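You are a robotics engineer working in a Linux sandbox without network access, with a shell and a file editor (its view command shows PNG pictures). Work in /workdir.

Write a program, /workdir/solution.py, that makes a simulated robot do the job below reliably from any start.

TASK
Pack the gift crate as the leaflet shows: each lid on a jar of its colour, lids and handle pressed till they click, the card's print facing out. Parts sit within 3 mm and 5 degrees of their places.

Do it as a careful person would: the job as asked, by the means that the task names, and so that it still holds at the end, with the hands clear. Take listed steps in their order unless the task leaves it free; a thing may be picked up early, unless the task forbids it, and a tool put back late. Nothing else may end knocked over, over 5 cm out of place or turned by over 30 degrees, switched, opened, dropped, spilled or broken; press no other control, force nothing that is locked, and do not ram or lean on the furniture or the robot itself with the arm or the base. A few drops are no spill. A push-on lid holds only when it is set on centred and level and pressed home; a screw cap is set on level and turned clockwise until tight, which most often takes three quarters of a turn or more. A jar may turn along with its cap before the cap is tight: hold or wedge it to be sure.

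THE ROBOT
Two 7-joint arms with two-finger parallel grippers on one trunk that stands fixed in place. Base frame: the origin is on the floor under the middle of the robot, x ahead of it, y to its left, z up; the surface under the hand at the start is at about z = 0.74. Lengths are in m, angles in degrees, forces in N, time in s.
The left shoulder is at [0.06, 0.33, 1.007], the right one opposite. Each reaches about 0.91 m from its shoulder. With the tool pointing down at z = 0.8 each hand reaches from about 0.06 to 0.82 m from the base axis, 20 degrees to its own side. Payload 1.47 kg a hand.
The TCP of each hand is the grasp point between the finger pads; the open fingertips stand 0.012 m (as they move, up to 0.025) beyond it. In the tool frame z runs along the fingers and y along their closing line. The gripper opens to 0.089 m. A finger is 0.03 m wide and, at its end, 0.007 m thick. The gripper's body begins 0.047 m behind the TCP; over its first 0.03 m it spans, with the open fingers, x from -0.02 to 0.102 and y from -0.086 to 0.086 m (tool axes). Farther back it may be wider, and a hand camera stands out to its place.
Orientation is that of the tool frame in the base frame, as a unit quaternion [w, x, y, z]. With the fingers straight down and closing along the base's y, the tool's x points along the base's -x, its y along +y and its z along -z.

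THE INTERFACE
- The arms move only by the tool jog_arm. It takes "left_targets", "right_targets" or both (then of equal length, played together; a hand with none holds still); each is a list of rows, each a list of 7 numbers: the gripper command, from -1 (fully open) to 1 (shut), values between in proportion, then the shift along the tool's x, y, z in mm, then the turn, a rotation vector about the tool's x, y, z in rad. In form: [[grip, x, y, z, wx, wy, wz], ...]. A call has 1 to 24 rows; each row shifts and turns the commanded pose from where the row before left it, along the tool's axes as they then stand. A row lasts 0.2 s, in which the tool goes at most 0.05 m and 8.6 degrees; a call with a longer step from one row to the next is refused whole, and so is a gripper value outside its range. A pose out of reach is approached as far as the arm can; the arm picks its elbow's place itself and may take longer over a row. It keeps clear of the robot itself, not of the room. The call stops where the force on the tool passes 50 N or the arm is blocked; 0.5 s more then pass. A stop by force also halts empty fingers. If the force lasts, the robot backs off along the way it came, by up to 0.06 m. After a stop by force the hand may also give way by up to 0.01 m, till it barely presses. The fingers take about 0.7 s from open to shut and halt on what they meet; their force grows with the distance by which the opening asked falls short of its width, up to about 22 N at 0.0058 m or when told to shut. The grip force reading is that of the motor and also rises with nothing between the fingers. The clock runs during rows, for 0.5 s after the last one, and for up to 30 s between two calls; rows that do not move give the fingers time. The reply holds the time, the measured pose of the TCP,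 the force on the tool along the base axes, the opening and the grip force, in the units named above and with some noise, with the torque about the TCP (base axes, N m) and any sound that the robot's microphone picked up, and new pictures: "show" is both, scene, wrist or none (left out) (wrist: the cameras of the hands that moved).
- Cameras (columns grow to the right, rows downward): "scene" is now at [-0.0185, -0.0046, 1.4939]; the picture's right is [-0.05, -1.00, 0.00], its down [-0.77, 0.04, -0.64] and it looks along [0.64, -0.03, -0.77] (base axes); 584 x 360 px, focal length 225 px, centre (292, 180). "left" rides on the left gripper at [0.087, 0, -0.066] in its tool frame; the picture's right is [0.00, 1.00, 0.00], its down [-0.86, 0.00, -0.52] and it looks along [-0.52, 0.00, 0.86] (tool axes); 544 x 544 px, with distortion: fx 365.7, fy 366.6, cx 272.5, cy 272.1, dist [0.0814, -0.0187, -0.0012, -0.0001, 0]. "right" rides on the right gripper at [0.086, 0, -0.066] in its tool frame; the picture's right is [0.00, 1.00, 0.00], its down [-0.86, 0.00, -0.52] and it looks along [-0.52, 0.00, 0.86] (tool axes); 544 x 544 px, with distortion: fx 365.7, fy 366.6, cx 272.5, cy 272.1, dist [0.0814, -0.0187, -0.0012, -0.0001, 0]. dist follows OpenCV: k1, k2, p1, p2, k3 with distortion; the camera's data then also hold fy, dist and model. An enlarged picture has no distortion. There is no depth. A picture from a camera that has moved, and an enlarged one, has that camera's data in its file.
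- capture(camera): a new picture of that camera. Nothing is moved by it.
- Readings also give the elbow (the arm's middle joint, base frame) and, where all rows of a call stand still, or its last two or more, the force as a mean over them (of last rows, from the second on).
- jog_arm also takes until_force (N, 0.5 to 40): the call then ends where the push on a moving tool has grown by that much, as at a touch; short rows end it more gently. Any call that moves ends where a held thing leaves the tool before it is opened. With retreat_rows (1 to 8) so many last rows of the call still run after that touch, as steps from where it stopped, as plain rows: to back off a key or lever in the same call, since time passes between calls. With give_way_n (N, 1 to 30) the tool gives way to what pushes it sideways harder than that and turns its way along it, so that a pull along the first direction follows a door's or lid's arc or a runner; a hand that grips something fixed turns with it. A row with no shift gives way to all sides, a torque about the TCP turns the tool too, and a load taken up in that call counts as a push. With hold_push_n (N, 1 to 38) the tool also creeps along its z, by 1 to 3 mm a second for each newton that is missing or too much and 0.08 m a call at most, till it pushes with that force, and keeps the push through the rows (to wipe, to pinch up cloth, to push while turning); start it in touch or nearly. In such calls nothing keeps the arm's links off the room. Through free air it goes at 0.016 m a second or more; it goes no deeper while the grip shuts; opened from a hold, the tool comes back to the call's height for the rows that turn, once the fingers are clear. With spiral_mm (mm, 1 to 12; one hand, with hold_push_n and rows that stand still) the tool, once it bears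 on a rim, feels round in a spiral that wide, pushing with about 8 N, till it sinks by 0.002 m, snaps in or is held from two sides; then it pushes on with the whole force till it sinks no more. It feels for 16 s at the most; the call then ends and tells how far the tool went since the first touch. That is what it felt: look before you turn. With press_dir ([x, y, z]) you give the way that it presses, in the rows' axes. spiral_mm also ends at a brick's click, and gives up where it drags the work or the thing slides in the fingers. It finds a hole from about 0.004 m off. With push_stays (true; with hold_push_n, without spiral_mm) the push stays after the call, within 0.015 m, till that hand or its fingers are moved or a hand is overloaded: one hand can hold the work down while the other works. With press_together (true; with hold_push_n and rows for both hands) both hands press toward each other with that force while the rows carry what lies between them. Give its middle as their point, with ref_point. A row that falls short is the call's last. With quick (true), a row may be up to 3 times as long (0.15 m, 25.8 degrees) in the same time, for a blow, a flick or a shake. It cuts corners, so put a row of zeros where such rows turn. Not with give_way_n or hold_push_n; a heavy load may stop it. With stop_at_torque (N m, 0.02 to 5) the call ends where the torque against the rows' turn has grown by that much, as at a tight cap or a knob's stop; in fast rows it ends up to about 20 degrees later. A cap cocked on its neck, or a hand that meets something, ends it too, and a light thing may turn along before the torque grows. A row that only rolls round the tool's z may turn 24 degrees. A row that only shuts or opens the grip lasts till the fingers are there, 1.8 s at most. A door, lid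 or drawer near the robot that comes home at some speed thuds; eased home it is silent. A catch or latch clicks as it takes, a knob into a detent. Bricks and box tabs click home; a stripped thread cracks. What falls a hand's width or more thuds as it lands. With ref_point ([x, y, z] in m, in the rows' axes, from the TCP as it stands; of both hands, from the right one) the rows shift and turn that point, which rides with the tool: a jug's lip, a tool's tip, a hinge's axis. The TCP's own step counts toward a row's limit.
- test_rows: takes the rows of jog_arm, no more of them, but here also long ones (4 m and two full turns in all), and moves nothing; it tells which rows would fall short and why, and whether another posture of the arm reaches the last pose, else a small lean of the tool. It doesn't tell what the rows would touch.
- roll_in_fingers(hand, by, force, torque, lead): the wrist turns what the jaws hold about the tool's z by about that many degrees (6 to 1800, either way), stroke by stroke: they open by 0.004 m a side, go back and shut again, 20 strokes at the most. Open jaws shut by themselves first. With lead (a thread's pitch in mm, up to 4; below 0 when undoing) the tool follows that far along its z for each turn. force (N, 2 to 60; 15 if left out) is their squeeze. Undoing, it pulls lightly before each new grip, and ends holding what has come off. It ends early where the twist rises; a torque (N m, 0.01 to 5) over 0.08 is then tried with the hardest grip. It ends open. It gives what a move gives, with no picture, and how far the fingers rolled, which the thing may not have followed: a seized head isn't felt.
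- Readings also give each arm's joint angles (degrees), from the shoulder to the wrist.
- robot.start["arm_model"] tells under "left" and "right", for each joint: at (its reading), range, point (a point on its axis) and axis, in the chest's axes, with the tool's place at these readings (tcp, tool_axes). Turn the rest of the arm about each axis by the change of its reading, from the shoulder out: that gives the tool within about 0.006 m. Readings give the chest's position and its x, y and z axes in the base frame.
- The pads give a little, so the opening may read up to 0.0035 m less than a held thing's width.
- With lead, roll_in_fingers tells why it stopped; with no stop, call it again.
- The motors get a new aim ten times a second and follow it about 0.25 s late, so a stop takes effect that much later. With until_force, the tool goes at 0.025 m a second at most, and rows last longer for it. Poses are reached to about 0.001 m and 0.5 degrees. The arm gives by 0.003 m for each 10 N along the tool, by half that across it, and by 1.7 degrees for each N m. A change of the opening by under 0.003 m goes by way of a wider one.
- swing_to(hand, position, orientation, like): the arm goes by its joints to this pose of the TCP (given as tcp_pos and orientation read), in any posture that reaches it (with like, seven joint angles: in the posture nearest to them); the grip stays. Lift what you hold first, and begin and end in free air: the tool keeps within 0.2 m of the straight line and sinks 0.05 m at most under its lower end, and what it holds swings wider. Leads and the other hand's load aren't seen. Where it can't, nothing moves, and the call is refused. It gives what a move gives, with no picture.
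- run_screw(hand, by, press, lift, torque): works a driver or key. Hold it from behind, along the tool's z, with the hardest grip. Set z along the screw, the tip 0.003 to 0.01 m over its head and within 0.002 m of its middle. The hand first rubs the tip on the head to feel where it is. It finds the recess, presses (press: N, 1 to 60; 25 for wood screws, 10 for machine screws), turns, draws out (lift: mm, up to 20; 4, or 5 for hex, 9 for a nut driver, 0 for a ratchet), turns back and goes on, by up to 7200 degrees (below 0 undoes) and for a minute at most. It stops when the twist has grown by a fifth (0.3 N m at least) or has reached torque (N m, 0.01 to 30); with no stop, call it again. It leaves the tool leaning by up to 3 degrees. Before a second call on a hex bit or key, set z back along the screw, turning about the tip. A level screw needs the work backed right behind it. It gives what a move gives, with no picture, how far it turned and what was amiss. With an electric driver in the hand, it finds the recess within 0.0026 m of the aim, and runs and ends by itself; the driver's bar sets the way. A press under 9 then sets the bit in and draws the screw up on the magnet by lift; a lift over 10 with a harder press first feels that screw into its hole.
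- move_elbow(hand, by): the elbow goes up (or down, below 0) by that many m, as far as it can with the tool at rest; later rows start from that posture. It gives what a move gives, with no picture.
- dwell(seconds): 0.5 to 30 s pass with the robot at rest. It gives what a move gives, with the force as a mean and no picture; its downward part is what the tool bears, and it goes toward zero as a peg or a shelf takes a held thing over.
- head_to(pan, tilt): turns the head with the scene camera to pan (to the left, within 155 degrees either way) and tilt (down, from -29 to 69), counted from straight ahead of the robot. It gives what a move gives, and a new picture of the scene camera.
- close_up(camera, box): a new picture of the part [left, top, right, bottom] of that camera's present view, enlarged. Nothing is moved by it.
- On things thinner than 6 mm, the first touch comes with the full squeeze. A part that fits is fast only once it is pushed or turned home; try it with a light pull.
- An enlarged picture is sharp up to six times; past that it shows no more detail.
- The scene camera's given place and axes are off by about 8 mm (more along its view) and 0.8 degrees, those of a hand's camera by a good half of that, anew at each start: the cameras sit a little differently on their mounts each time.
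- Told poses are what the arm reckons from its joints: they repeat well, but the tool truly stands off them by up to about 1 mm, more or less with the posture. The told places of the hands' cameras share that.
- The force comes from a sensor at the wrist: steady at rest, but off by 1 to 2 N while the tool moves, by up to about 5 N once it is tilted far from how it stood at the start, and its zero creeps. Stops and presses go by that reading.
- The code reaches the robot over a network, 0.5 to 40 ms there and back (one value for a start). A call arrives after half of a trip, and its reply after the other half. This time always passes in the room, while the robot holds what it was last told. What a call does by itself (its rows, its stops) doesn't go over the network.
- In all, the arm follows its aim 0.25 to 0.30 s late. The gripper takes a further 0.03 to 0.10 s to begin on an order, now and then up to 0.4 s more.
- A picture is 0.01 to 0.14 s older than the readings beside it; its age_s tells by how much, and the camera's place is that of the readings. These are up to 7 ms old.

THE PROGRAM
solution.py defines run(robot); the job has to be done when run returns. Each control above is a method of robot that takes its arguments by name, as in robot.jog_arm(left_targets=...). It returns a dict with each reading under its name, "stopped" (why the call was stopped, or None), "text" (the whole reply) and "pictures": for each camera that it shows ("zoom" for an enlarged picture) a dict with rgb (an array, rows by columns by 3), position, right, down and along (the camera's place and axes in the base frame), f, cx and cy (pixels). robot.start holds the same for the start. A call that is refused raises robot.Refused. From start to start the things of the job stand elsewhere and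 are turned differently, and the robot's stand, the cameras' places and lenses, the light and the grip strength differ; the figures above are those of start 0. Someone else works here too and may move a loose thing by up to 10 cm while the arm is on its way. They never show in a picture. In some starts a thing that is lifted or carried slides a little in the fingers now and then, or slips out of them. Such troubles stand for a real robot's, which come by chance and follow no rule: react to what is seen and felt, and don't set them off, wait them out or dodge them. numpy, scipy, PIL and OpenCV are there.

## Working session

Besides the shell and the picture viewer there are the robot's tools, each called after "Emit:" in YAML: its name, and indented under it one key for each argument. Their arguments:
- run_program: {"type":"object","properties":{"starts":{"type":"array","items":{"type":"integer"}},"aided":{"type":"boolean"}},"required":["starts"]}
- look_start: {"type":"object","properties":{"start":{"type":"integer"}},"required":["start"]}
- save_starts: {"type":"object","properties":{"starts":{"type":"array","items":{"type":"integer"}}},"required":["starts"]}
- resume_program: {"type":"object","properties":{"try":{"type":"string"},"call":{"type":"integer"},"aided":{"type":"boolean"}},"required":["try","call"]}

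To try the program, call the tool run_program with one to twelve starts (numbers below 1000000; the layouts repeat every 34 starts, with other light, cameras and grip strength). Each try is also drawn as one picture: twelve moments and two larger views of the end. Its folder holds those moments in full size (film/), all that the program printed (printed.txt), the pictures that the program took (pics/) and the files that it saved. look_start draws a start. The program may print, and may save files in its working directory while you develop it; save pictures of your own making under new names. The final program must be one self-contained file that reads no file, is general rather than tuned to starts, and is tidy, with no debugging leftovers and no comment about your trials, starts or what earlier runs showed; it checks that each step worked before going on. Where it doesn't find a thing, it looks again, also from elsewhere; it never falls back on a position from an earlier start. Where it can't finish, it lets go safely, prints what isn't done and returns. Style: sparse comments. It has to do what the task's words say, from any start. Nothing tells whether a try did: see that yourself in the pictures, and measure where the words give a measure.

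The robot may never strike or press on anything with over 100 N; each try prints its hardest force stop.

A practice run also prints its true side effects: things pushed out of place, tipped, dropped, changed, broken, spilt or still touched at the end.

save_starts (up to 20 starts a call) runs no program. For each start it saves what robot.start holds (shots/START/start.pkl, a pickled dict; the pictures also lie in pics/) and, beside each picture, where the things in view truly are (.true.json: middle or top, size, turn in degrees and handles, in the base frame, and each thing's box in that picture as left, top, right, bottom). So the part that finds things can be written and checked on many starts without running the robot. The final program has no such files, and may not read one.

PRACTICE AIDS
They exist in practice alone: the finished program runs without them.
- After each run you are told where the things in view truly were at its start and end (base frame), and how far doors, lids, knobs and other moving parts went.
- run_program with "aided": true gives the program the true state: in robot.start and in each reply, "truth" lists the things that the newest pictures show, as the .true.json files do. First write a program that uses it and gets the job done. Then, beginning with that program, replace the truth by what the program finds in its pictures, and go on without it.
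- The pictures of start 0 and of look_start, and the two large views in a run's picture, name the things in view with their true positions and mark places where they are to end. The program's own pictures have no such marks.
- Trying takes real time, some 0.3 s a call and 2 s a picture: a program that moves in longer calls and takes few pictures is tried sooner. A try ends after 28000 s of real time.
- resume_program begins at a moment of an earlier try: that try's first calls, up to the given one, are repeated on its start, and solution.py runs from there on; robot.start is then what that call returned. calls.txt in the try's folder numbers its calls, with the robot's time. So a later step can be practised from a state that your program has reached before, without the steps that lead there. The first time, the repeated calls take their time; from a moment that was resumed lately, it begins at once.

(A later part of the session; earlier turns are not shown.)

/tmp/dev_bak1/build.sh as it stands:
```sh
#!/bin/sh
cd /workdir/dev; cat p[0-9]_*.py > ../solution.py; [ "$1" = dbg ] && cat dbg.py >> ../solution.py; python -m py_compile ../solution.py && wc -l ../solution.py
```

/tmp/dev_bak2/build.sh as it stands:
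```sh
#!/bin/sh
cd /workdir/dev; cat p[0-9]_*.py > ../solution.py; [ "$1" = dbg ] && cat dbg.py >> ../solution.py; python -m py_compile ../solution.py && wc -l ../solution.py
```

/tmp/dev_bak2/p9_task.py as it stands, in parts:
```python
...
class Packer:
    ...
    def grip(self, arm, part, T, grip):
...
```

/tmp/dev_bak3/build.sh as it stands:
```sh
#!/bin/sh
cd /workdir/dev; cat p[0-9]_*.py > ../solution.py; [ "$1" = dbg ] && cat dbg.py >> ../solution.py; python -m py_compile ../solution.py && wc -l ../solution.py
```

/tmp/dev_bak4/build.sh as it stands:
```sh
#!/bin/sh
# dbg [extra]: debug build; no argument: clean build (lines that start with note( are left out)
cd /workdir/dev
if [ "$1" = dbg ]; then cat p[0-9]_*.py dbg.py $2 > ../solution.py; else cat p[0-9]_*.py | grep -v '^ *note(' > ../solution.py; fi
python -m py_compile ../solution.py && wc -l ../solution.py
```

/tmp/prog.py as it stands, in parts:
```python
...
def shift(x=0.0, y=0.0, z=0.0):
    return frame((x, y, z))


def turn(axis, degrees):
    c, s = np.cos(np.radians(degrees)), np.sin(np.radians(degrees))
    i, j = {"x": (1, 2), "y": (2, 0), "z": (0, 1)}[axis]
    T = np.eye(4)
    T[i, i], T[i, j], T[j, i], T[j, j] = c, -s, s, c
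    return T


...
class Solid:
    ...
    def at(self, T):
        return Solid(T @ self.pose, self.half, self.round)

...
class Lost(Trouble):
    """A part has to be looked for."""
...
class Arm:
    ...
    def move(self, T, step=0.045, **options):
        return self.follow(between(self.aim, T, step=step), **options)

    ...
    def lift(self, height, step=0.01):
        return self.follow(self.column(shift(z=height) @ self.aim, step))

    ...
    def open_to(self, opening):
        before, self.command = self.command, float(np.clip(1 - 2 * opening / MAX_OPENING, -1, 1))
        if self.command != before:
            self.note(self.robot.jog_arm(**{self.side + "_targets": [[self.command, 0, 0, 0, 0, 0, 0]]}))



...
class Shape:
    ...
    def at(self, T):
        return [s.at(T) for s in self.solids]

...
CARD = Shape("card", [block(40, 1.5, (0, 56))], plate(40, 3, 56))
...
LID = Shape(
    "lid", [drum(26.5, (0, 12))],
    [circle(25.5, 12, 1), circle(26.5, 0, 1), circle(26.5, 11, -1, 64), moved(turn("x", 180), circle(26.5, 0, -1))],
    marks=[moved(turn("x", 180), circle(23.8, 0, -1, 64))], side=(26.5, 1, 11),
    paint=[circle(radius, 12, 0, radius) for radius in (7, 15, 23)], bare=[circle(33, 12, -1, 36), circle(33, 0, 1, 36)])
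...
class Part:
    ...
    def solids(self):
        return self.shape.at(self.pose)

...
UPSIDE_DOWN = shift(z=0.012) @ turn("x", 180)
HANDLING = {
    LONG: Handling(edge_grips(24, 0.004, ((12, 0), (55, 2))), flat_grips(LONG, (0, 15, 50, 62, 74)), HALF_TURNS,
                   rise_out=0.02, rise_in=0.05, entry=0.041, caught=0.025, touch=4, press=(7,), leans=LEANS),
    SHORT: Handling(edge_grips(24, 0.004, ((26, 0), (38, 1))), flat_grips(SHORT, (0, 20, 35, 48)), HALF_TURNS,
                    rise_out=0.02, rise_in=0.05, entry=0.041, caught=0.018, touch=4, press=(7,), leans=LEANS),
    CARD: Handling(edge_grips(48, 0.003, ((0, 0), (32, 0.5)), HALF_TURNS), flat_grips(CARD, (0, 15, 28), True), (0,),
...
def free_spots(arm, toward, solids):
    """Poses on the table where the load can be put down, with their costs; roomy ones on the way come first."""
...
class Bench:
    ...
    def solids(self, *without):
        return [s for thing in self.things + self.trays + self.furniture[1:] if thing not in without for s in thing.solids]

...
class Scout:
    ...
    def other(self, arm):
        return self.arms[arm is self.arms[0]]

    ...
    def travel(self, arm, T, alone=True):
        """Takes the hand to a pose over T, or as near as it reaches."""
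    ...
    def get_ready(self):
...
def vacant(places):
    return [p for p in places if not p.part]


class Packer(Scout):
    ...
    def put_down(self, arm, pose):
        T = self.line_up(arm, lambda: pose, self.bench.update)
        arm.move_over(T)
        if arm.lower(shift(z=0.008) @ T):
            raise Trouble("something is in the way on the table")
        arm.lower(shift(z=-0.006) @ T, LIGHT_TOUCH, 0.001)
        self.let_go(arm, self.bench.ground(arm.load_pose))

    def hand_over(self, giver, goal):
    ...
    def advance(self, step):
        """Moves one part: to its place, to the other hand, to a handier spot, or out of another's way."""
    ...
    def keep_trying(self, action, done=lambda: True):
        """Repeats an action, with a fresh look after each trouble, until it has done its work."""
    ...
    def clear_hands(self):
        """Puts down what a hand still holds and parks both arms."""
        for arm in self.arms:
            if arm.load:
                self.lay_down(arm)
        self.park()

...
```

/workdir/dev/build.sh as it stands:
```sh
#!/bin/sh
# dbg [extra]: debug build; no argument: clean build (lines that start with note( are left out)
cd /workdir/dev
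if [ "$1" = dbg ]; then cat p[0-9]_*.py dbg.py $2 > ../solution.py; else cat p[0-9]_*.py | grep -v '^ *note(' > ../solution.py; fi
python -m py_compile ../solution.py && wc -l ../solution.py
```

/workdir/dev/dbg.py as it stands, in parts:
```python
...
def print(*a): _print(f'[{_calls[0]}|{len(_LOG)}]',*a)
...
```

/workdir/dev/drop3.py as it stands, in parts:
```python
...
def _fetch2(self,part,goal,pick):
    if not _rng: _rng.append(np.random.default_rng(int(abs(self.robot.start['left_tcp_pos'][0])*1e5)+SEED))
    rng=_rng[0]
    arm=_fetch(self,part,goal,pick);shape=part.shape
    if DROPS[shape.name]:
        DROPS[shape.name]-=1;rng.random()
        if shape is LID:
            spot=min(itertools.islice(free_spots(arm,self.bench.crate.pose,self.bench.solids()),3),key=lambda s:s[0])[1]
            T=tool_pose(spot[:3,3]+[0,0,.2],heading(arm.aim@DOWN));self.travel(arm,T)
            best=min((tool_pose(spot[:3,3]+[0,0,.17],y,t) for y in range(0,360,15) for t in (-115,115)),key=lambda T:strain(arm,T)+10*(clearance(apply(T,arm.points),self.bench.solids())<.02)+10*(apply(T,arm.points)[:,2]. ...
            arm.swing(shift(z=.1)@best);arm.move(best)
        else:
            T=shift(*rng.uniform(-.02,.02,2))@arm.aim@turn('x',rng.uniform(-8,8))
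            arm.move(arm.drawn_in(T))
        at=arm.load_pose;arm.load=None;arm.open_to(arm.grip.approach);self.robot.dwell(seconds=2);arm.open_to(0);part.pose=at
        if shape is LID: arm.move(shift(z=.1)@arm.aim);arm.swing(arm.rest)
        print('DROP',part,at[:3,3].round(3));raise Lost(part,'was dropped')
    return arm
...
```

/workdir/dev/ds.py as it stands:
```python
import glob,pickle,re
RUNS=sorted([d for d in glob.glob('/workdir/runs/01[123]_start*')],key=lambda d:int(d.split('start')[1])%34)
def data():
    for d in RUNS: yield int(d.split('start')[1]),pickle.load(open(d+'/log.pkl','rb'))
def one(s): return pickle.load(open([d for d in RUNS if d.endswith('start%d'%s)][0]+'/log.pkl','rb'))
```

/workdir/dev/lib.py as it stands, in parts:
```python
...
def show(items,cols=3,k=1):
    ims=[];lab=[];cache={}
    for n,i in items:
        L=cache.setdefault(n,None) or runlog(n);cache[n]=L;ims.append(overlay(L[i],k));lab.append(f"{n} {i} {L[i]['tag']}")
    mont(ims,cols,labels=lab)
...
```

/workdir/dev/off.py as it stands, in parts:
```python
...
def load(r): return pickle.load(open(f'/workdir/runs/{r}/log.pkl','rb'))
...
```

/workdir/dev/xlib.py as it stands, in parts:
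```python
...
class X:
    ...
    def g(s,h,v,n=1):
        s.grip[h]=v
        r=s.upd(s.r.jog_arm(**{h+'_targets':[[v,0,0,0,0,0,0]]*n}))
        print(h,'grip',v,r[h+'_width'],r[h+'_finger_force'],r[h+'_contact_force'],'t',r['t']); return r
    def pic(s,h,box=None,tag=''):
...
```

```bash
cd /workdir/dev; python -c "
from lib import *
show([('023_start71',26),('023_start71',27),('023_start74',15),('023_start75',14),('023_start75',34),('023_start70',16)],3)
import pickle
for n,a,b in (('023_start71',246,254),('023_start75',99,110),('023_start70',88,95)):
  for c,nm,k,r in pickle.load(open(f'/workdir/runs/{n}/trace.pkl','rb')):
    if a<c<=b:
      s='left' if 'left_targets' in k else 'right'
      print(c,nm,{x:y for x,y in k.items() if 'targets' not in x},len(k.get(s+'_targets',[])),r['t'],r[s+'_tcp_pos'],r[s+'_contact_force'],str(r['stopped'])[:80])
"
```

```text
247 jog_arm {} 1 425.2 [0.3397, -0.5998, 1.03] [0.3, -0.3, -0.2] None
248 jog_arm {} 14 428.8 [0.7087, -0.2734, 0.8883] [0.6, -0.9, -0.3] None
249 jog_arm {} 1 429.5 [0.7087, -0.2736, 0.8879] [0.5, -0.7, -0.6] None
250 jog_arm {'until_force': 4} 24 434.9 [0.7095, -0.273, 0.7934] [0.4, -1.2, -0.8] None
251 jog_arm {'until_force': 4} 1 435.7 [0.7084, -0.2731, 0.7893] [0.7, -0.6, -0.7] None
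252 jog_arm {'until_force': 2.5} 11 437.7 [0.7094, -0.2731, 0.7868] [0.3, -0.9, 0.7] stopped in row 7 (right hand): the force on the tool changed by as much as was a
253 jog_arm {'hold_push_n': 3, 'press_dir': [-0.25742584150877035, -0.002142367515952842, 0.9662956826897904]} 14 441.0 [0.6752, -0.2533, 0.7742] [1.7, -1.6, 1.7] None
254 jog_arm {} 1 442.0 [0.6745, -0.2519, 0.7749] [0.0, -1.0, 4.9] None
100 jog_arm {} 1 183.1 [0.3405, 0.6005, 1.0302] [-0.3, 0.0, 0.1] None
101 jog_arm {} 1 183.9 [0.4693, -0.0395, 0.9321] [-0.3, 0.1, 0.1] None
102 jog_arm {} 15 188.2 [0.3418, -0.5998, 1.0291] [-0.1, 0.2, 0.0] None
103 swing_to {'hand': 'right', 'position': [0.34, -0.6, 1.03], 'orientation': [2.5877905075098294e-17, 0.9063077870366499, 0.42261826174069944, -5.549534652183773e-17], 'like': [-43.96934938181429, 10.0, 0.0, 100.0, 0.0, 75.0, -93.9693493818143]} 0 188.9 [0.3408, -0.5998, 1.0301] [0.0, 0.3, 0.1] None
104 jog_arm {} 15 192.7 [0.7626, 0.2244, 0.8883] [-0.1, 0.0, 0.2] None
105 jog_arm {} 1 193.4 [0.7632, 0.2269, 0.8881] [-0.4, 0.1, 0.0] None
106 jog_arm {'until_force': 4} 24 198.7 [0.7642, 0.2264, 0.7936] [-0.2, 0.0, 0.1] None
107 jog_arm {'until_force': 4} 2 199.6 [0.7634, 0.2279, 0.7851] [-0.2, 0.0, 0.2] None
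108 jog_arm {'until_force': 2.5} 11 201.4 [0.7652, 0.227, 0.7825] [0.1, 0.2, 0.9] stopped in row 7 (left hand): the force on the tool changed by as much as was as
109 jog_arm {'hold_push_n': 3, 'press_dir': [-0.25767134715000023, 0.0002597493418850809, 0.9662325855549393]} 14 204.8 [0.7255, 0.2369, 0.7782] [0.4, 0.2, 2.5] None
110 jog_arm {} 1 205.7 [0.7246, 0.2367, 0.7789] [-1.4, 0.1, 4.1] None
89 jog_arm {} 1 176.7 [0.3406, 0.5996, 1.0301] [0.0, 0.0, 0.0] None
90 jog_arm {} 17 180.9 [0.7942, 0.1815, 0.8872] [-0.5, -0.3, 0.5] None
91 jog_arm {} 1 181.6 [0.794, 0.1818, 0.887] [-0.2, -0.1, 0.0] None
92 jog_arm {'until_force': 4} 23 186.8 [0.7945, 0.1827, 0.7972] [-0.1, -0.3, 0.1] None
93 jog_arm {'until_force': 2.5} 10 189.2 [0.7949, 0.1824, 0.7903] [-0.2, -0.1, 0.5] stopped in row 9 (left hand): the force on the tool changed by as much as was as
94 jog_arm {'hold_push_n': 3, 'press_dir': [-0.2598379177900137, 0.003966991111297918, 0.9656440956481186]} 14 192.6 [0.7848, 0.2214, 0.7881] [-0.3, -1.4, 1.7] None
95 jog_arm {} 1 193.5 [0.7848, 0.2213, 0.7886] [-1.0, -1.5, 2.8] None
```

View /workdir/pics/m.png

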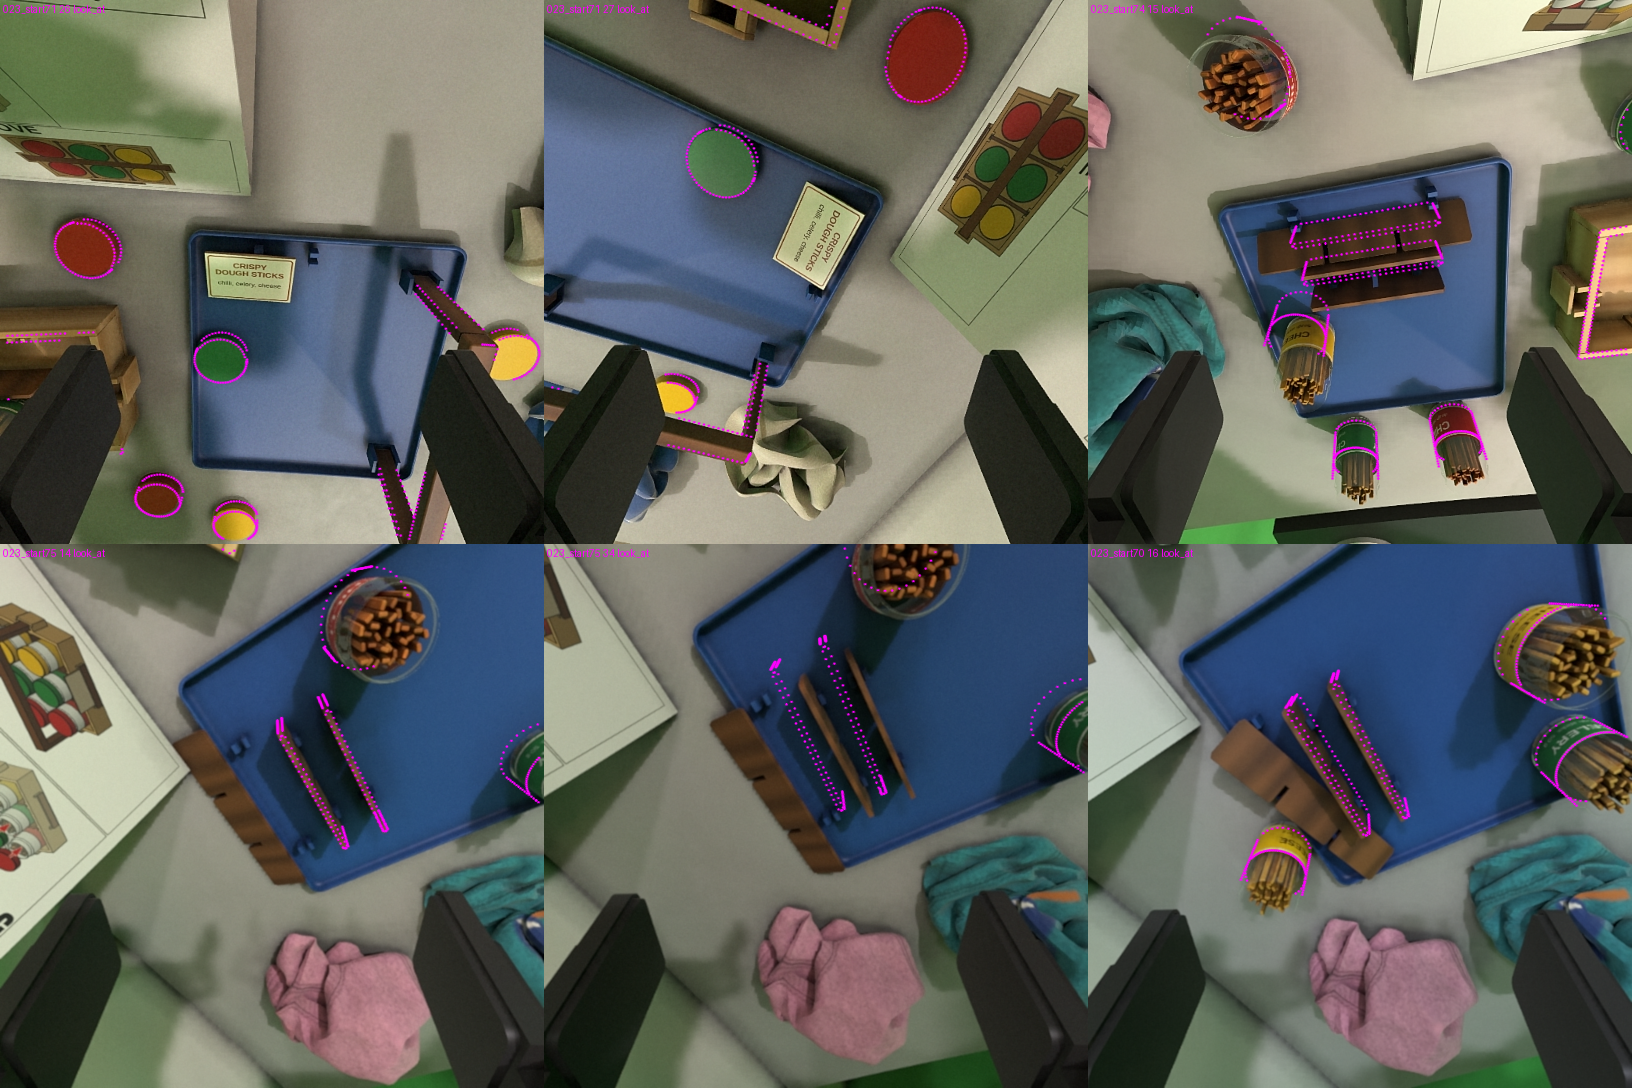

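```bash
cd /workdir/runs; grep -h -A1 "SLIP" */printed.txt | cut -c1-230; echo; grep -c "slipped" 0{17,18,19,20,21,22,23}*/printed.txt | grep -v ":0"; ls | wc -l
```

```text
[64|11]   SLIP 110.8 taken at (108.5, [0.7676, 0.317, 0.795]) now [0.7671, 0.3168, 0.8455] in ['<lambda>', 'advance', 'fetch', 'rise']
[64|11] Trying again: the long divider slipped out of the fingers.
--
[248|35]   SLIP 385.4 taken at (381.6, [0.7308, 0.2209, 0.7949]) now [0.731, 0.2205, 0.9093] in ['run', '_work', 'fetch', 'travel']
[248|35] trouble the left arm stopped on its way: stopped in row 1 (left hand): the held thing left the tool; the commanded pose is now the measured one
--
[267|36]   SLIP 410.9 taken at (408.7, [0.7318, -0.3041, 0.8184]) now [0.7328, -0.3043, 0.8433] in ['run', '_work', 'fetch', 'travel']
[267|36] trouble the right arm stopped on its way: stopped in row 2 (right hand): the held thing left the tool; the commanded pose is now the measured one
--
[803|83]   SLIP 1398.3 taken at (665.9, [0.6103, 0.0265, 0.8154]) now [0.4333, -0.2959, 0.9824] in ['advance', 'seat', 'line_up', 'travel']
[803|83] Trying again: the short divider slipped out of the fingers.
--
[871|91]   SLIP 1532.9 taken at (1502.3, [0.3893, -0.3583, 0.7643]) now [0.4691, -0.0238, 1.0278] in ['_w', 'hand_over', '_take2', 'take']
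[880|92]   TRUE slide short divider [-1.6  0.1  3.5] 0
--
[382|39]   SLIP 635.5 taken at (631.6, [0.8607, 0.3279, 0.8118]) now [0.8612, 0.3275, 0.9318] in ['<lambda>', 'advance', 'fetch', 'rise']
[382|39] Trying again: the red jar slipped out of the fingers.
--
[144|15]   SLIP 243.9 taken at (240.8, [0.6543, 0.2551, 0.7945]) now [0.6546, 0.255, 0.908] in ['<lambda>', 'advance', 'fetch', 'rise']
[144|15] Trying again: the short divider slipped out of the fingers.
--
[63|11]   SLIP 107.2 taken at (103.8, [0.7883, 0.17, 0.7938]) now [0.7858, 0.1713, 0.9079] in ['advance', '_fetch2', 'fetch', 'rise']
[63|11] Trying again: the long divider slipped out of the fingers.

017_start0/printed.txt:1
017_start7/printed.txt:1
019_start16/printed.txt:1
020_start3/printed.txt:2
021_start15/printed.txt:2
021_start42/printed.txt:1
021_start43/printed.txt:2
022_start70/printed.txt:1
74
```

```bash
cd /workdir/dev; cat t19.py; cat t16.py; cat ed.py
```

```text
# drag plans for stuck parts: args run:logindex
from mock import *
for a in sys.argv[1:]:
    n,i=a.split(':');L=runlog(n);i=int(i);e=L[i];B=bench_of(e);B.furniture=B.furniture[:2];B.trays=[Part(s,p.pose) for s,p in zip(TRAYS,B.trays)]
    pk=Packer(Mock());pk.bench=B;B.arms=pk.arms
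    if not any(abs(p.pose[2,2])<.99 for p in B.parts):
        sh=[s for s,c in B.missing()][0];f=f'/tmp/h_{n}_{i}.pkl'
        if not os.path.exists(f): pickle.dump(Hunt(Part(sh,B.trays[sh is CARD].pose@shift(.1)),[view_of(x) for x in L[i-2:i+1]],B.things).result(),open(f,'wb'))
        T,share=pickle.load(open(f,'rb'));B.add_found(Part(sh,T))
    for p in B.parts:
        if abs(p.pose[2,2])<.99:
            p.astray=True;t=time.time();r=plan_drag(pk.arms,p,B.solids(p))
            print(a,p,p.middle.round(3),r and (r[0].side,r[1][:3,3].round(3),round(slant(r[1])),r[2].round(3)),round(time.time()-t))
            if r: p.pose=frame(r[2])@p.pose;print('  then',plan_pick(pk.arms,p,pk.goal_of(p),B.solids(p))[0])
# plan rescues for the parts found in the drop experiment
from mock import *
for n in sys.argv[2:]:
    L=runlog(n)
    for i,e in enumerate(L):
        if e['tag']=='drop' and L[i-1]['tag']!='drop' and any(k in e['dropped'][0] for k in sys.argv[1].split(',')):
            V=[view_of(x) for x in L[i:i+2]];B=bench_of(e);sh,col,at=e['dropped'];B.furniture=B.furniture[:2];B.trays=[Part(s,p.pose) for s,p in zip(TRAYS,B.trays)]
            f=f'/tmp/h_{n}_{i}.pkl'
            if not os.path.exists(f): pickle.dump(Hunt(Part(SH[sh],at,col),V,B.things).result(),open(f,'wb'))
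            T,share=pickle.load(open(f,'rb'));part=Part(SH[sh],T,col)
            if share<.68: print(n,i,part,'not found',round(share,2));continue
            B.add_found(part)
            if not part.astray: continue
            pk=Packer(Mock());pk.bench=B;B.arms=pk.arms;t0=time.time()
            c,pick=plan_pick(pk.arms,part,pk.goal_of(part),B.solids(part))
            print(n,i,part,f'{share:.2f} tilt {np.degrees(np.arccos(T[2,2])):.0f}',part.middle.round(2),f'cost {c:.0f}',pick and (pick.arm.side,f'slant {slant(pick.pose):.0f} grip {slant(pick.grip.pose):.0f}',pick.grip.width),f'{time.time()-t0:.0f}s',flush=True)
def sub(f,a,b):
    s=open(f).read();assert s.count(a)==1,(f,s.count(a),a[:60]);open(f,'w').write(s.replace(a,b))
def span_(f,a,z,b):
    s=open(f).read();assert s.count(a)==1,(f,s.count(a),a);i=s.index(a);j=s.index(z,i+len(a)) if z else len(s);open(f,'w').write(s[:i]+b+s[j:])
```

```bash
cd /workdir/dev; cat > drop4.py <<'EOF'


# ---- dev only: a lid laid upside down, and the card laid flat
_fetch=Packer.fetch;_todo={'lid','card'}
def _fetch2(self,part,goal,pick):
    if part.shape is CARD and part.astray and self.robot.start['left_tcp_pos'][0]*1e4%2>=1:
        for g in HANDLING[CARD].rescue: g.gentle=False
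        print('HARD')
    arm=_fetch(self,part,goal,pick);shape=part.shape
    if part.astray or shape is CARD: print('force',arm.readings[arm.side+'_finger_force'],arm.opening)
    if shape.name in _todo:
        _todo.remove(shape.name)
        if shape is LID:
            arm.grip=arm.grip.at(UPSIDE_DOWN);self.hand_over(arm,goal);arm=self.other(arm)
            self.put_down(arm,min(itertools.islice(free_spots(arm,self.bench.crate.pose,self.bench.solids()),3),key=lambda s:s[0])[1])
        else:
            spot=min(itertools.islice(free_spots(arm,self.bench.crate.pose,self.bench.solids()),3),key=lambda s:s[0])[1]
            T=spot@shift(z=.006)@turn('x',25)@arm.grip.pose;self.travel(arm,T);arm.move(T)
            part.pose=arm.load_pose;arm.load=None;arm.open_to(.06);arm.lift(.08)
        print('DROP',part);raise Lost(part,'was dropped')
    return arm
Packer.fetch=_fetch2
_ls=leaflet_steps
def leaflet_steps():
    s=_ls();return [s[2][2:3],s[3][2:3],s[5]]
def _work(self):
    self.get_ready()
    for step in self.steps:
        try: self.keep_trying(lambda: self.advance(step), lambda: not vacant(step))
        except Trouble as t: print('FAILED',step[0],t);self.clear_hands()
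Packer.work=_work
EOF
./build.sh dbg drop4.py; python - <<'EOF'
import pickle,glob,json
for s in range(20):
    d=pickle.load(open(f'/workdir/shots/{s}/start.pkl','rb'))
    t=json.load(open(glob.glob(f'/workdir/shots/{s}/pics/*scene.true.json')[0]))
    t=t if isinstance(t,list) else t.get('things',t)
    print(s,d['left_tcp_pos'][0],d['left_tcp_pos'][0]*1e4%2>=1,[(x['name'][:9],x['centre'][:2]) for x in t if x['name'] in('long divider','gift card','gift crate')])
EOF
```

```text
2228 ../solution.py
0 0.4122 False [('gift crat', [0.59, -0.06]), ('long divi', [0.728, 0.22]), ('gift card', [0.748, -0.31])]
1 0.4463 True [('gift crat', [0.646, -0.176]), ('long divi', [0.788, 0.134]), ('gift card', [0.782, -0.404])]
2 0.484 False [('gift crat', [0.628, -0.095]), ('long divi', [0.791, 0.177]), ('gift card', [0.782, -0.354])]
3 0.4429 True [('gift crat', [0.585, -0.047]), ('long divi', [0.731, 0.233]), ('gift card', [0.732, -0.304])]
4 0.4189 True [('gift crat', [0.572, 0.054]), ('long divi', [0.74, 0.322]), ('gift card', [0.732, -0.204])]
5 0.438 False [('gift crat', [0.524, -0.045]), ('long divi', [0.778, 0.27]), ('gift card', [0.782, -0.254])]
6 0.4209 True [('gift crat', [0.59, -0.06]), ('long divi', [0.728, 0.22]), ('gift card', [0.732, -0.304])]
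7 0.4413 True [('gift crat', [0.624, -0.057]), ('long divi', [0.728, 0.22]), ('gift card', [0.732, -0.304])]
8 0.4078 False [('gift crat', [0.59, -0.01]), ('long divi', [0.728, 0.27]), ('gift card', [0.732, -0.254])]
9 0.4362 False [('gift crat', [0.462, -0.053]), ('long divi', [0.728, 0.23]), ('gift card', [0.732, -0.304])]
10 0.3254 False [('gift crat', [0.614, 0.067]), ('long divi', [0.724, 0.319]), ('gift card', [0.732, -0.204])]
11 0.431 False [('gift crat', [0.59, -0.06]), ('long divi', [0.728, 0.22]), ('gift card', [0.732, -0.304])]
12 0.4905 True [('gift crat', [0.67, -0.114]), ('long divi', [0.785, 0.191]), ('gift card', [0.782, -0.354])]
13 0.4363 True [('gift crat', [0.59, -0.06]), ('long divi', [0.728, 0.22]), ('gift card', [0.732, -0.304])]
14 0.3996 False [('gift crat', [0.7, -0.155]), ('long divi', [0.778, 0.17]), ('gift card', [0.787, -0.354])]
15 0.4398 False [('gift crat', [0.579, 0.058]), ('long divi', [0.728, 0.32]), ('gift card', [0.732, -0.204])]
16 0.4554 False [('gift crat', [0.636, 0.002]), ('long divi', [0.767, 0.304]), ('gift card', [0.782, -0.254])]
17 0.4678 False [('gift crat', [0.485, -0.109]), ('long divi', [0.789, 0.179]), ('gift card', [0.782, -0.354])]
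18 0.4788 False [('gift crat', [0.672, -0.121]), ('long divi', [0.789, 0.164]), ('gift card', [0.782, -0.354])]
19 0.4407 True [('gift crat', [0.647, -0.093]), ('long divi', [0.778, 0.17]), ('gift card', [0.786, -0.343])]
```

Emit:
run_program:
  starts: [6,8]
  aided: true

```text
start 6: the program ran to its end; ended at 589 s after 367 calls; force stops 0; side effects: none; picture: runs/024_start6/film.png
truly, at the start (base frame, m): gift crate middle [0.59, -0.06, 0.764], turned -90.0 degrees; long divider middle [0.728, 0.22, 0.766], turned -90.0 degrees; short divider middle [0.654, 0.22, 0.766], turned 0.0 degrees; short divider middle [0.691, 0.22, 0.766], turned 0.0 degrees; chilli jar middle [0.806, 0.276, 0.782], turned -110.0 degrees; chilli jar middle [0.402, 0.158, 0.782], turned -117.0 degrees; celery jar middle [0.391, 0.281, 0.782], turned 73.0 degrees; celery jar middle [0.727, -0.006, 0.782], turned 156.0 degrees; cheese jar middle [0.594, 0.3, 0.786], turned 30.0 degrees; cheese jar middle [0.415, 0.041, 0.782], turned -78.0 degrees; gift card middle [0.732, -0.304, 0.774], turned -90.0 degrees; red lid middle [0.393, -0.31, 0.746], turned -178.0 degrees; red lid middle [0.678, -0.326, 0.75], turned -59.0 degrees; green lid middle [0.811, -0.314, 0.746], turned 173.0 degrees; green lid middle [0.56, -0.343, 0.75], turned 35.0 degrees; yellow lid middle [0.42, -0.208, 0.746], turned -172.0 degrees
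truly, at the end (base frame, m): gift crate middle [0.59, -0.06, 0.764], turned -90.0 degrees; long divider middle [0.728, 0.22, 0.766], turned -90.0 degrees; short divider middle [0.654, 0.22, 0.766], turned 0.0 degrees; short divider middle [0.691, 0.22, 0.766], turned 0.0 degrees; chilli jar middle [0.806, 0.276, 0.782], turned -110.0 degrees; chilli jar middle [0.402, 0.158, 0.782], turned -117.0 degrees; celery jar middle [0.562, -0.06, 0.789], turned 133.0 degrees; celery jar middle [0.727, -0.006, 0.782], turned 156.0 degrees; cheese jar middle [0.594, 0.3, 0.786], turned 30.0 degrees; cheese jar middle [0.415, 0.041, 0.782], turned -78.0 degrees; gift card middle [0.34, -0.111, 0.741], turned -1.0 degrees; red lid middle [0.393, -0.31, 0.746], turned -178.0 degrees; red lid middle [0.678, -0.326, 0.75], turned -59.0 degrees; green lid middle [0.811, -0.314, 0.746], turned 173.0 degrees; green lid middle [0.562, -0.06, 0.829], turned 51.0 degrees; yellow lid middle [0.42, -0.208, 0.746], turned -172.0 degrees
[96|15] hand_over green lid
[105|15] load lid 1.0 [-3.5 -0.1  3.6] 0.1
[121|16] put_down green lid
[124|16] load lid 0.74 [-1.7  0.1  5.2] 0.8
[131|17] DROP green lid
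[131|17] Trying again: the green lid was dropped.
[145|20] hunt green lid 0.74 [341.2 300.7 745.2] 176.6
[152|20]   missing [] [('green lid', [0.341, 0.299, 0.746], 180)]
[174|22] hand_over green lid
[182|22] load lid 0.9 [ 2.4  0.1 -1.6] 3.2
[231|25] force 25.3 0.0028
[235|25] DROP card
[235|25] Trying again: the card was dropped.
[249|28] hunt card 0.7 [187.   88.1 754.3] 67.6
[262|31] hunt card 0.83 [-106.4  -81.7  804.6] 23.2
[274|34] hunt card 0.98 [-288.4 -249.2  774. ] 98.4
[281|34]   missing [] [('gift card', [0.34, -0.111, 0.741], 90)]
[281|34] HARD
[290|36] Trying again: the hand did not get to its pose.
[298|36]   missing [] [('gift card', [0.34, -0.111, 0.741], 90)]
[298|36] HARD
[303|37]     jog_arm t=509.0 stopped in row 2 (left hand): the arm was blocked (arm near the robot's body); the commanded pose is now the m 
[303|37] Trying again: the left arm stopped on its way: stopped in row 2 (left hand): the arm was blocked (arm near the robot's body); the commanded pose is now the measured one.
[311|37]   missing [] [('gift card', [0.34, -0.111, 0.741], 90)]
[311|37] HARD
[320|39] Trying again: the hand did not get to its pose.
[328|39]   missing [] [('gift card', [0.34, -0.111, 0.741], 90)]
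[328|39] HARD
[333|40]     jog_arm t=547.5 stopped in row 2 (left hand): the arm was blocked (arm near the robot's body); the commanded pose is now the m 
[333|40] Trying again: the left arm stopped on its way: stopped in row 2 (left hand): the arm was blocked (arm near the robot's body); the commanded pose is now the measured one.
[341|40]   missing [] [('gift card', [0.34, -0.111, 0.741], 90)]
[341|40] HARD
[350|42] Trying again: the hand did not get to its pose.
[358|42]   missing [] [('gift card', [0.34, -0.111, 0.741], 90)]
[358|42] HARD
[363|43]     jog_arm t=585.2 stopped in row 2 (left hand): the arm was blocked (arm near the robot's body); the commanded pose is now the m 
[363|43] Trying again: the left arm stopped on its way: stopped in row 2 (left hand): the arm was blocked (arm near the robot's body); the commanded pose is now the measured one.
[363|43] FAILED card too many tries
[366|43] Not packed: card.
[367|43] FINAL 16 worst 425.2 13 out
[367|43] calls 367 cpu 137

start 8: the program ran to its end; ended at 890 s after 461 calls; force stops 0; side effects: gc celery1 lid is still touched; picture: runs/024_start8/film.png
truly, at the start (base frame, m): gift crate middle [0.59, -0.01, 0.764], turned -90.0 degrees; long divider middle [0.728, 0.27, 0.766], turned -90.0 degrees; short divider middle [0.654, 0.27, 0.766], turned 0.0 degrees; short divider middle [0.691, 0.27, 0.766], turned 0.0 degrees; chilli jar middle [0.866, 0.332, 0.782], turned -59.0 degrees; chilli jar middle [0.512, 0.19, 0.786], turned -10.0 degrees; celery jar middle [0.413, 0.286, 0.782], turned 62.0 degrees; celery jar middle [0.713, 0.088, 0.782], turned 80.0 degrees; cheese jar middle [0.603, 0.204, 0.786], turned -1.0 degrees; cheese jar middle [0.409, 0.12, 0.782],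 turned -40.0 degrees; gift card middle [0.732, -0.254, 0.774], turned -90.0 degrees; red lid middle [0.552, -0.325, 0.75], turned -13.0 degrees; red lid middle [0.724, -0.015, 0.746], turned 43.0 degrees; green lid middle [0.555, -0.444, 0.746], turned -44.0 degrees; green lid middle [0.546, -0.206, 0.75], turned 61.0 degrees; yellow lid middle [0.307, -0.226, 0.746], turned -146.0 degrees
truly, at the end (base frame, m): gift crate middle [0.59, -0.01, 0.764], turned -90.0 degrees; long divider middle [0.728, 0.27, 0.766], turned -90.0 degrees; short divider middle [0.654, 0.27, 0.766], turned 0.0 degrees; short divider middle [0.691, 0.27, 0.766], turned 0.0 degrees; chilli jar middle [0.866, 0.332, 0.782], turned -59.0 degrees; chilli jar middle [0.512, 0.19, 0.786], turned -10.0 degrees; celery jar middle [0.562, -0.009, 0.789], turned 115.0 degrees; celery jar middle [0.713, 0.088, 0.782], turned 80.0 degrees; cheese jar middle [0.603, 0.204, 0.786], turned -1.0 degrees; cheese jar middle [0.409, 0.12, 0.782], turned -40.0 degrees; gift card middle [0.732, -0.254, 0.774], turned -90.0 degrees; red lid middle [0.552, -0.325, 0.75], turned -13.0 degrees; red lid middle [0.724, -0.015, 0.746], turned 43.0 degrees; green lid middle [0.555, -0.444, 0.746], turned -44.0 degrees; green lid middle [0.444, 0.099, 0.943], turned 124.0 degrees; yellow lid middle [0.307, -0.226, 0.746], turned -146.0 degrees
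 lid
[132|16] load lid 0.71 [-4.1 -0.2  3.6] 2.4
[139|17] DROP green lid
[139|17] Trying again: the green lid was dropped.
[153|20] hunt green lid 0.62 [365.4 258.5 747.3] 4.4
[163|23] hunt green lid 0.66 [362.4 257.4 743.2] 8.1
[173|26] hunt green lid 0.67 [363.9 255.8 743.1] 8.6
[183|27] Trying again: the green lid is not where it was.
[196|30] hunt green lid 0.67 [362.6 257.5 743. ] 7.8
[206|33] hunt green lid 0.67 [363.7 255.6 743.6] 8.6
[216|36] hunt green lid 0.67 [363.4 255.7 743. ] 8.7
[226|37] Trying again: the green lid is not where it was.
[239|40] hunt green lid 0.62 [365.1 256.3 746.9] 8.1
[249|43] hunt green lid 0.61 [365.4 258.  747.6] 4.0
[259|46] hunt green lid 0.61 [364.7 257.1 749.5] 8.6
[269|47] Trying again: the green lid is not where it was.
[282|50] hunt green lid 0.69 [362.6 257.5 743. ] 8.5
[292|51] confirm green lid 0.62 [0. 0.]
[302|52] confirm green lid 0.44 [0. 0.]
[302|52] Trying again: the green lid is not where it was.
[316|55] hunt green lid 0.67 [363.7 255.9 743.1] 8.8
[326|58] hunt green lid 0.62 [364.6 257.3 748.6] 7.4
[336|61] hunt green lid 0.67 [362.5 257.5 743.1] 7.4
[346|62] Trying again: the green lid is not where it was.
[359|65] hunt green lid 0.7 [362.2 257.4 743.2] 7.8
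[380|67] confirm green lid 0.49 [0. 0.]
[391|67] load lid 0.75 [-12.4   0.2   5.6] 0.25
[391|68] TRUE green lid [13.8 -0.3 -5.2] 172
[394|69] TRUE green lid [14.2 -0.4 -5.6] 172
[401|69] miss green lid 5.0 True
[407|70] load lid 0.76 [13.1 -0.  -8.2] 1.5
[413|70] load lid 0.69 [ 0.4 -0.1 -0.4] 3.5
[418|71] miss green lid 12.1 True
[429|72] miss green lid 11.8 True
[433|72] load lid 0.83 [-4.3 -0.1  7.1] 4.8
[441|73] miss green lid 5.1 True
[454|74] press green lid 4.8 4.4 8 
[455|74] press green lid 4.8 3.2 12 
[460|75] load lid 0.71 [ 4.1 -0.  -5.6] 2.5
[460|75] flipped lid
[460|75] Trying again: the green lid cannot be brought to its place.
[460|75] FAILED green lid too many tries
[460|75] nds()
                                                   ~~~~~~~~~~~~~~~~^^
  File "solution.py", line 2109, in clear_hands
    self.lay_down(arm)
    ~~~~~~~~~~~~~^^^^^
  File "solution.py", line 2113, in lay_down
    _, spot = min(itertools.islice(free_spots(arm, self.bench.crate.pose, self.bench.solids()), 3), key=lambda s: s[0])
              ~~~^^^^^^^^^^^^^^^^^^^^^^^^^^^^^^^^^^^^^^^^^^^^^^^^^^^^^^^^^^^^^^^^^^^^^^^^^^^^^^^^^^^^^^^^^^^^^^^^^^^^^^
ValueError: min() iterable argument is empty

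[461|75] FINAL 16 worst 441.9 14 out
[461|75] calls 461 cpu 251
```

```bash
cd /workdir/dev; python -c "
from lib import *
show([('024_start6',25),('024_start6',26),('024_start6',27),('024_start8',17),('024_start8',18),('024_start8',19)],3)
import pickle
for n,a,b in (('024_start6',281,304),):
  for c,nm,k,r in pickle.load(open(f'/workdir/runs/{n}/trace.pkl','rb')):
    if a<c<=b:
      s='left'
      print(c,nm,[x for x in k if 'targets' in x],len(k.get(s+'_targets',[])),r['t'],r[s+'_tcp_pos'],r[s+'_orientation'],r[s+'_joint angles'],r[s+'_elbow'],str(r['stopped'])[:80],r['text'][-150:] if c in (288,289,290) else '')
"
```

```text
282 jog_arm ['left_targets'] 24 484.7 [0.1833, 0.3936, 0.9937] [0.009, 0.837, -0.545, 0.054] [-36.0, -77.7, -1.3, 161.0, 4.8, 95.5, -101.9] [-0.1629, 0.169, 1.1208] None 
283 dwell [] 0 485.7 [0.1834, 0.3937, 0.9937] [0.012, 0.837, -0.545, 0.052] [-36.0, -77.3, -1.4, 160.9, 4.8, 95.5, -101.9] [-0.163, 0.17, 1.123] None Traceback (most recent call last):
  File "<string>", line 9, in <module>
    print(c,nm,[x for x in k if 'targets' in x],len(k.get(s+'_targets',[])),r['t'],r[s+'_tcp_pos'],r[s+'_orientation'],r[s+'_joint angles'],r[s+'_elbow'],str(r['stopped'])[:80],r['text'][-150:] if c in (288,289,290) else '')
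                                                                            ~^^^^^
KeyError: 't'
```

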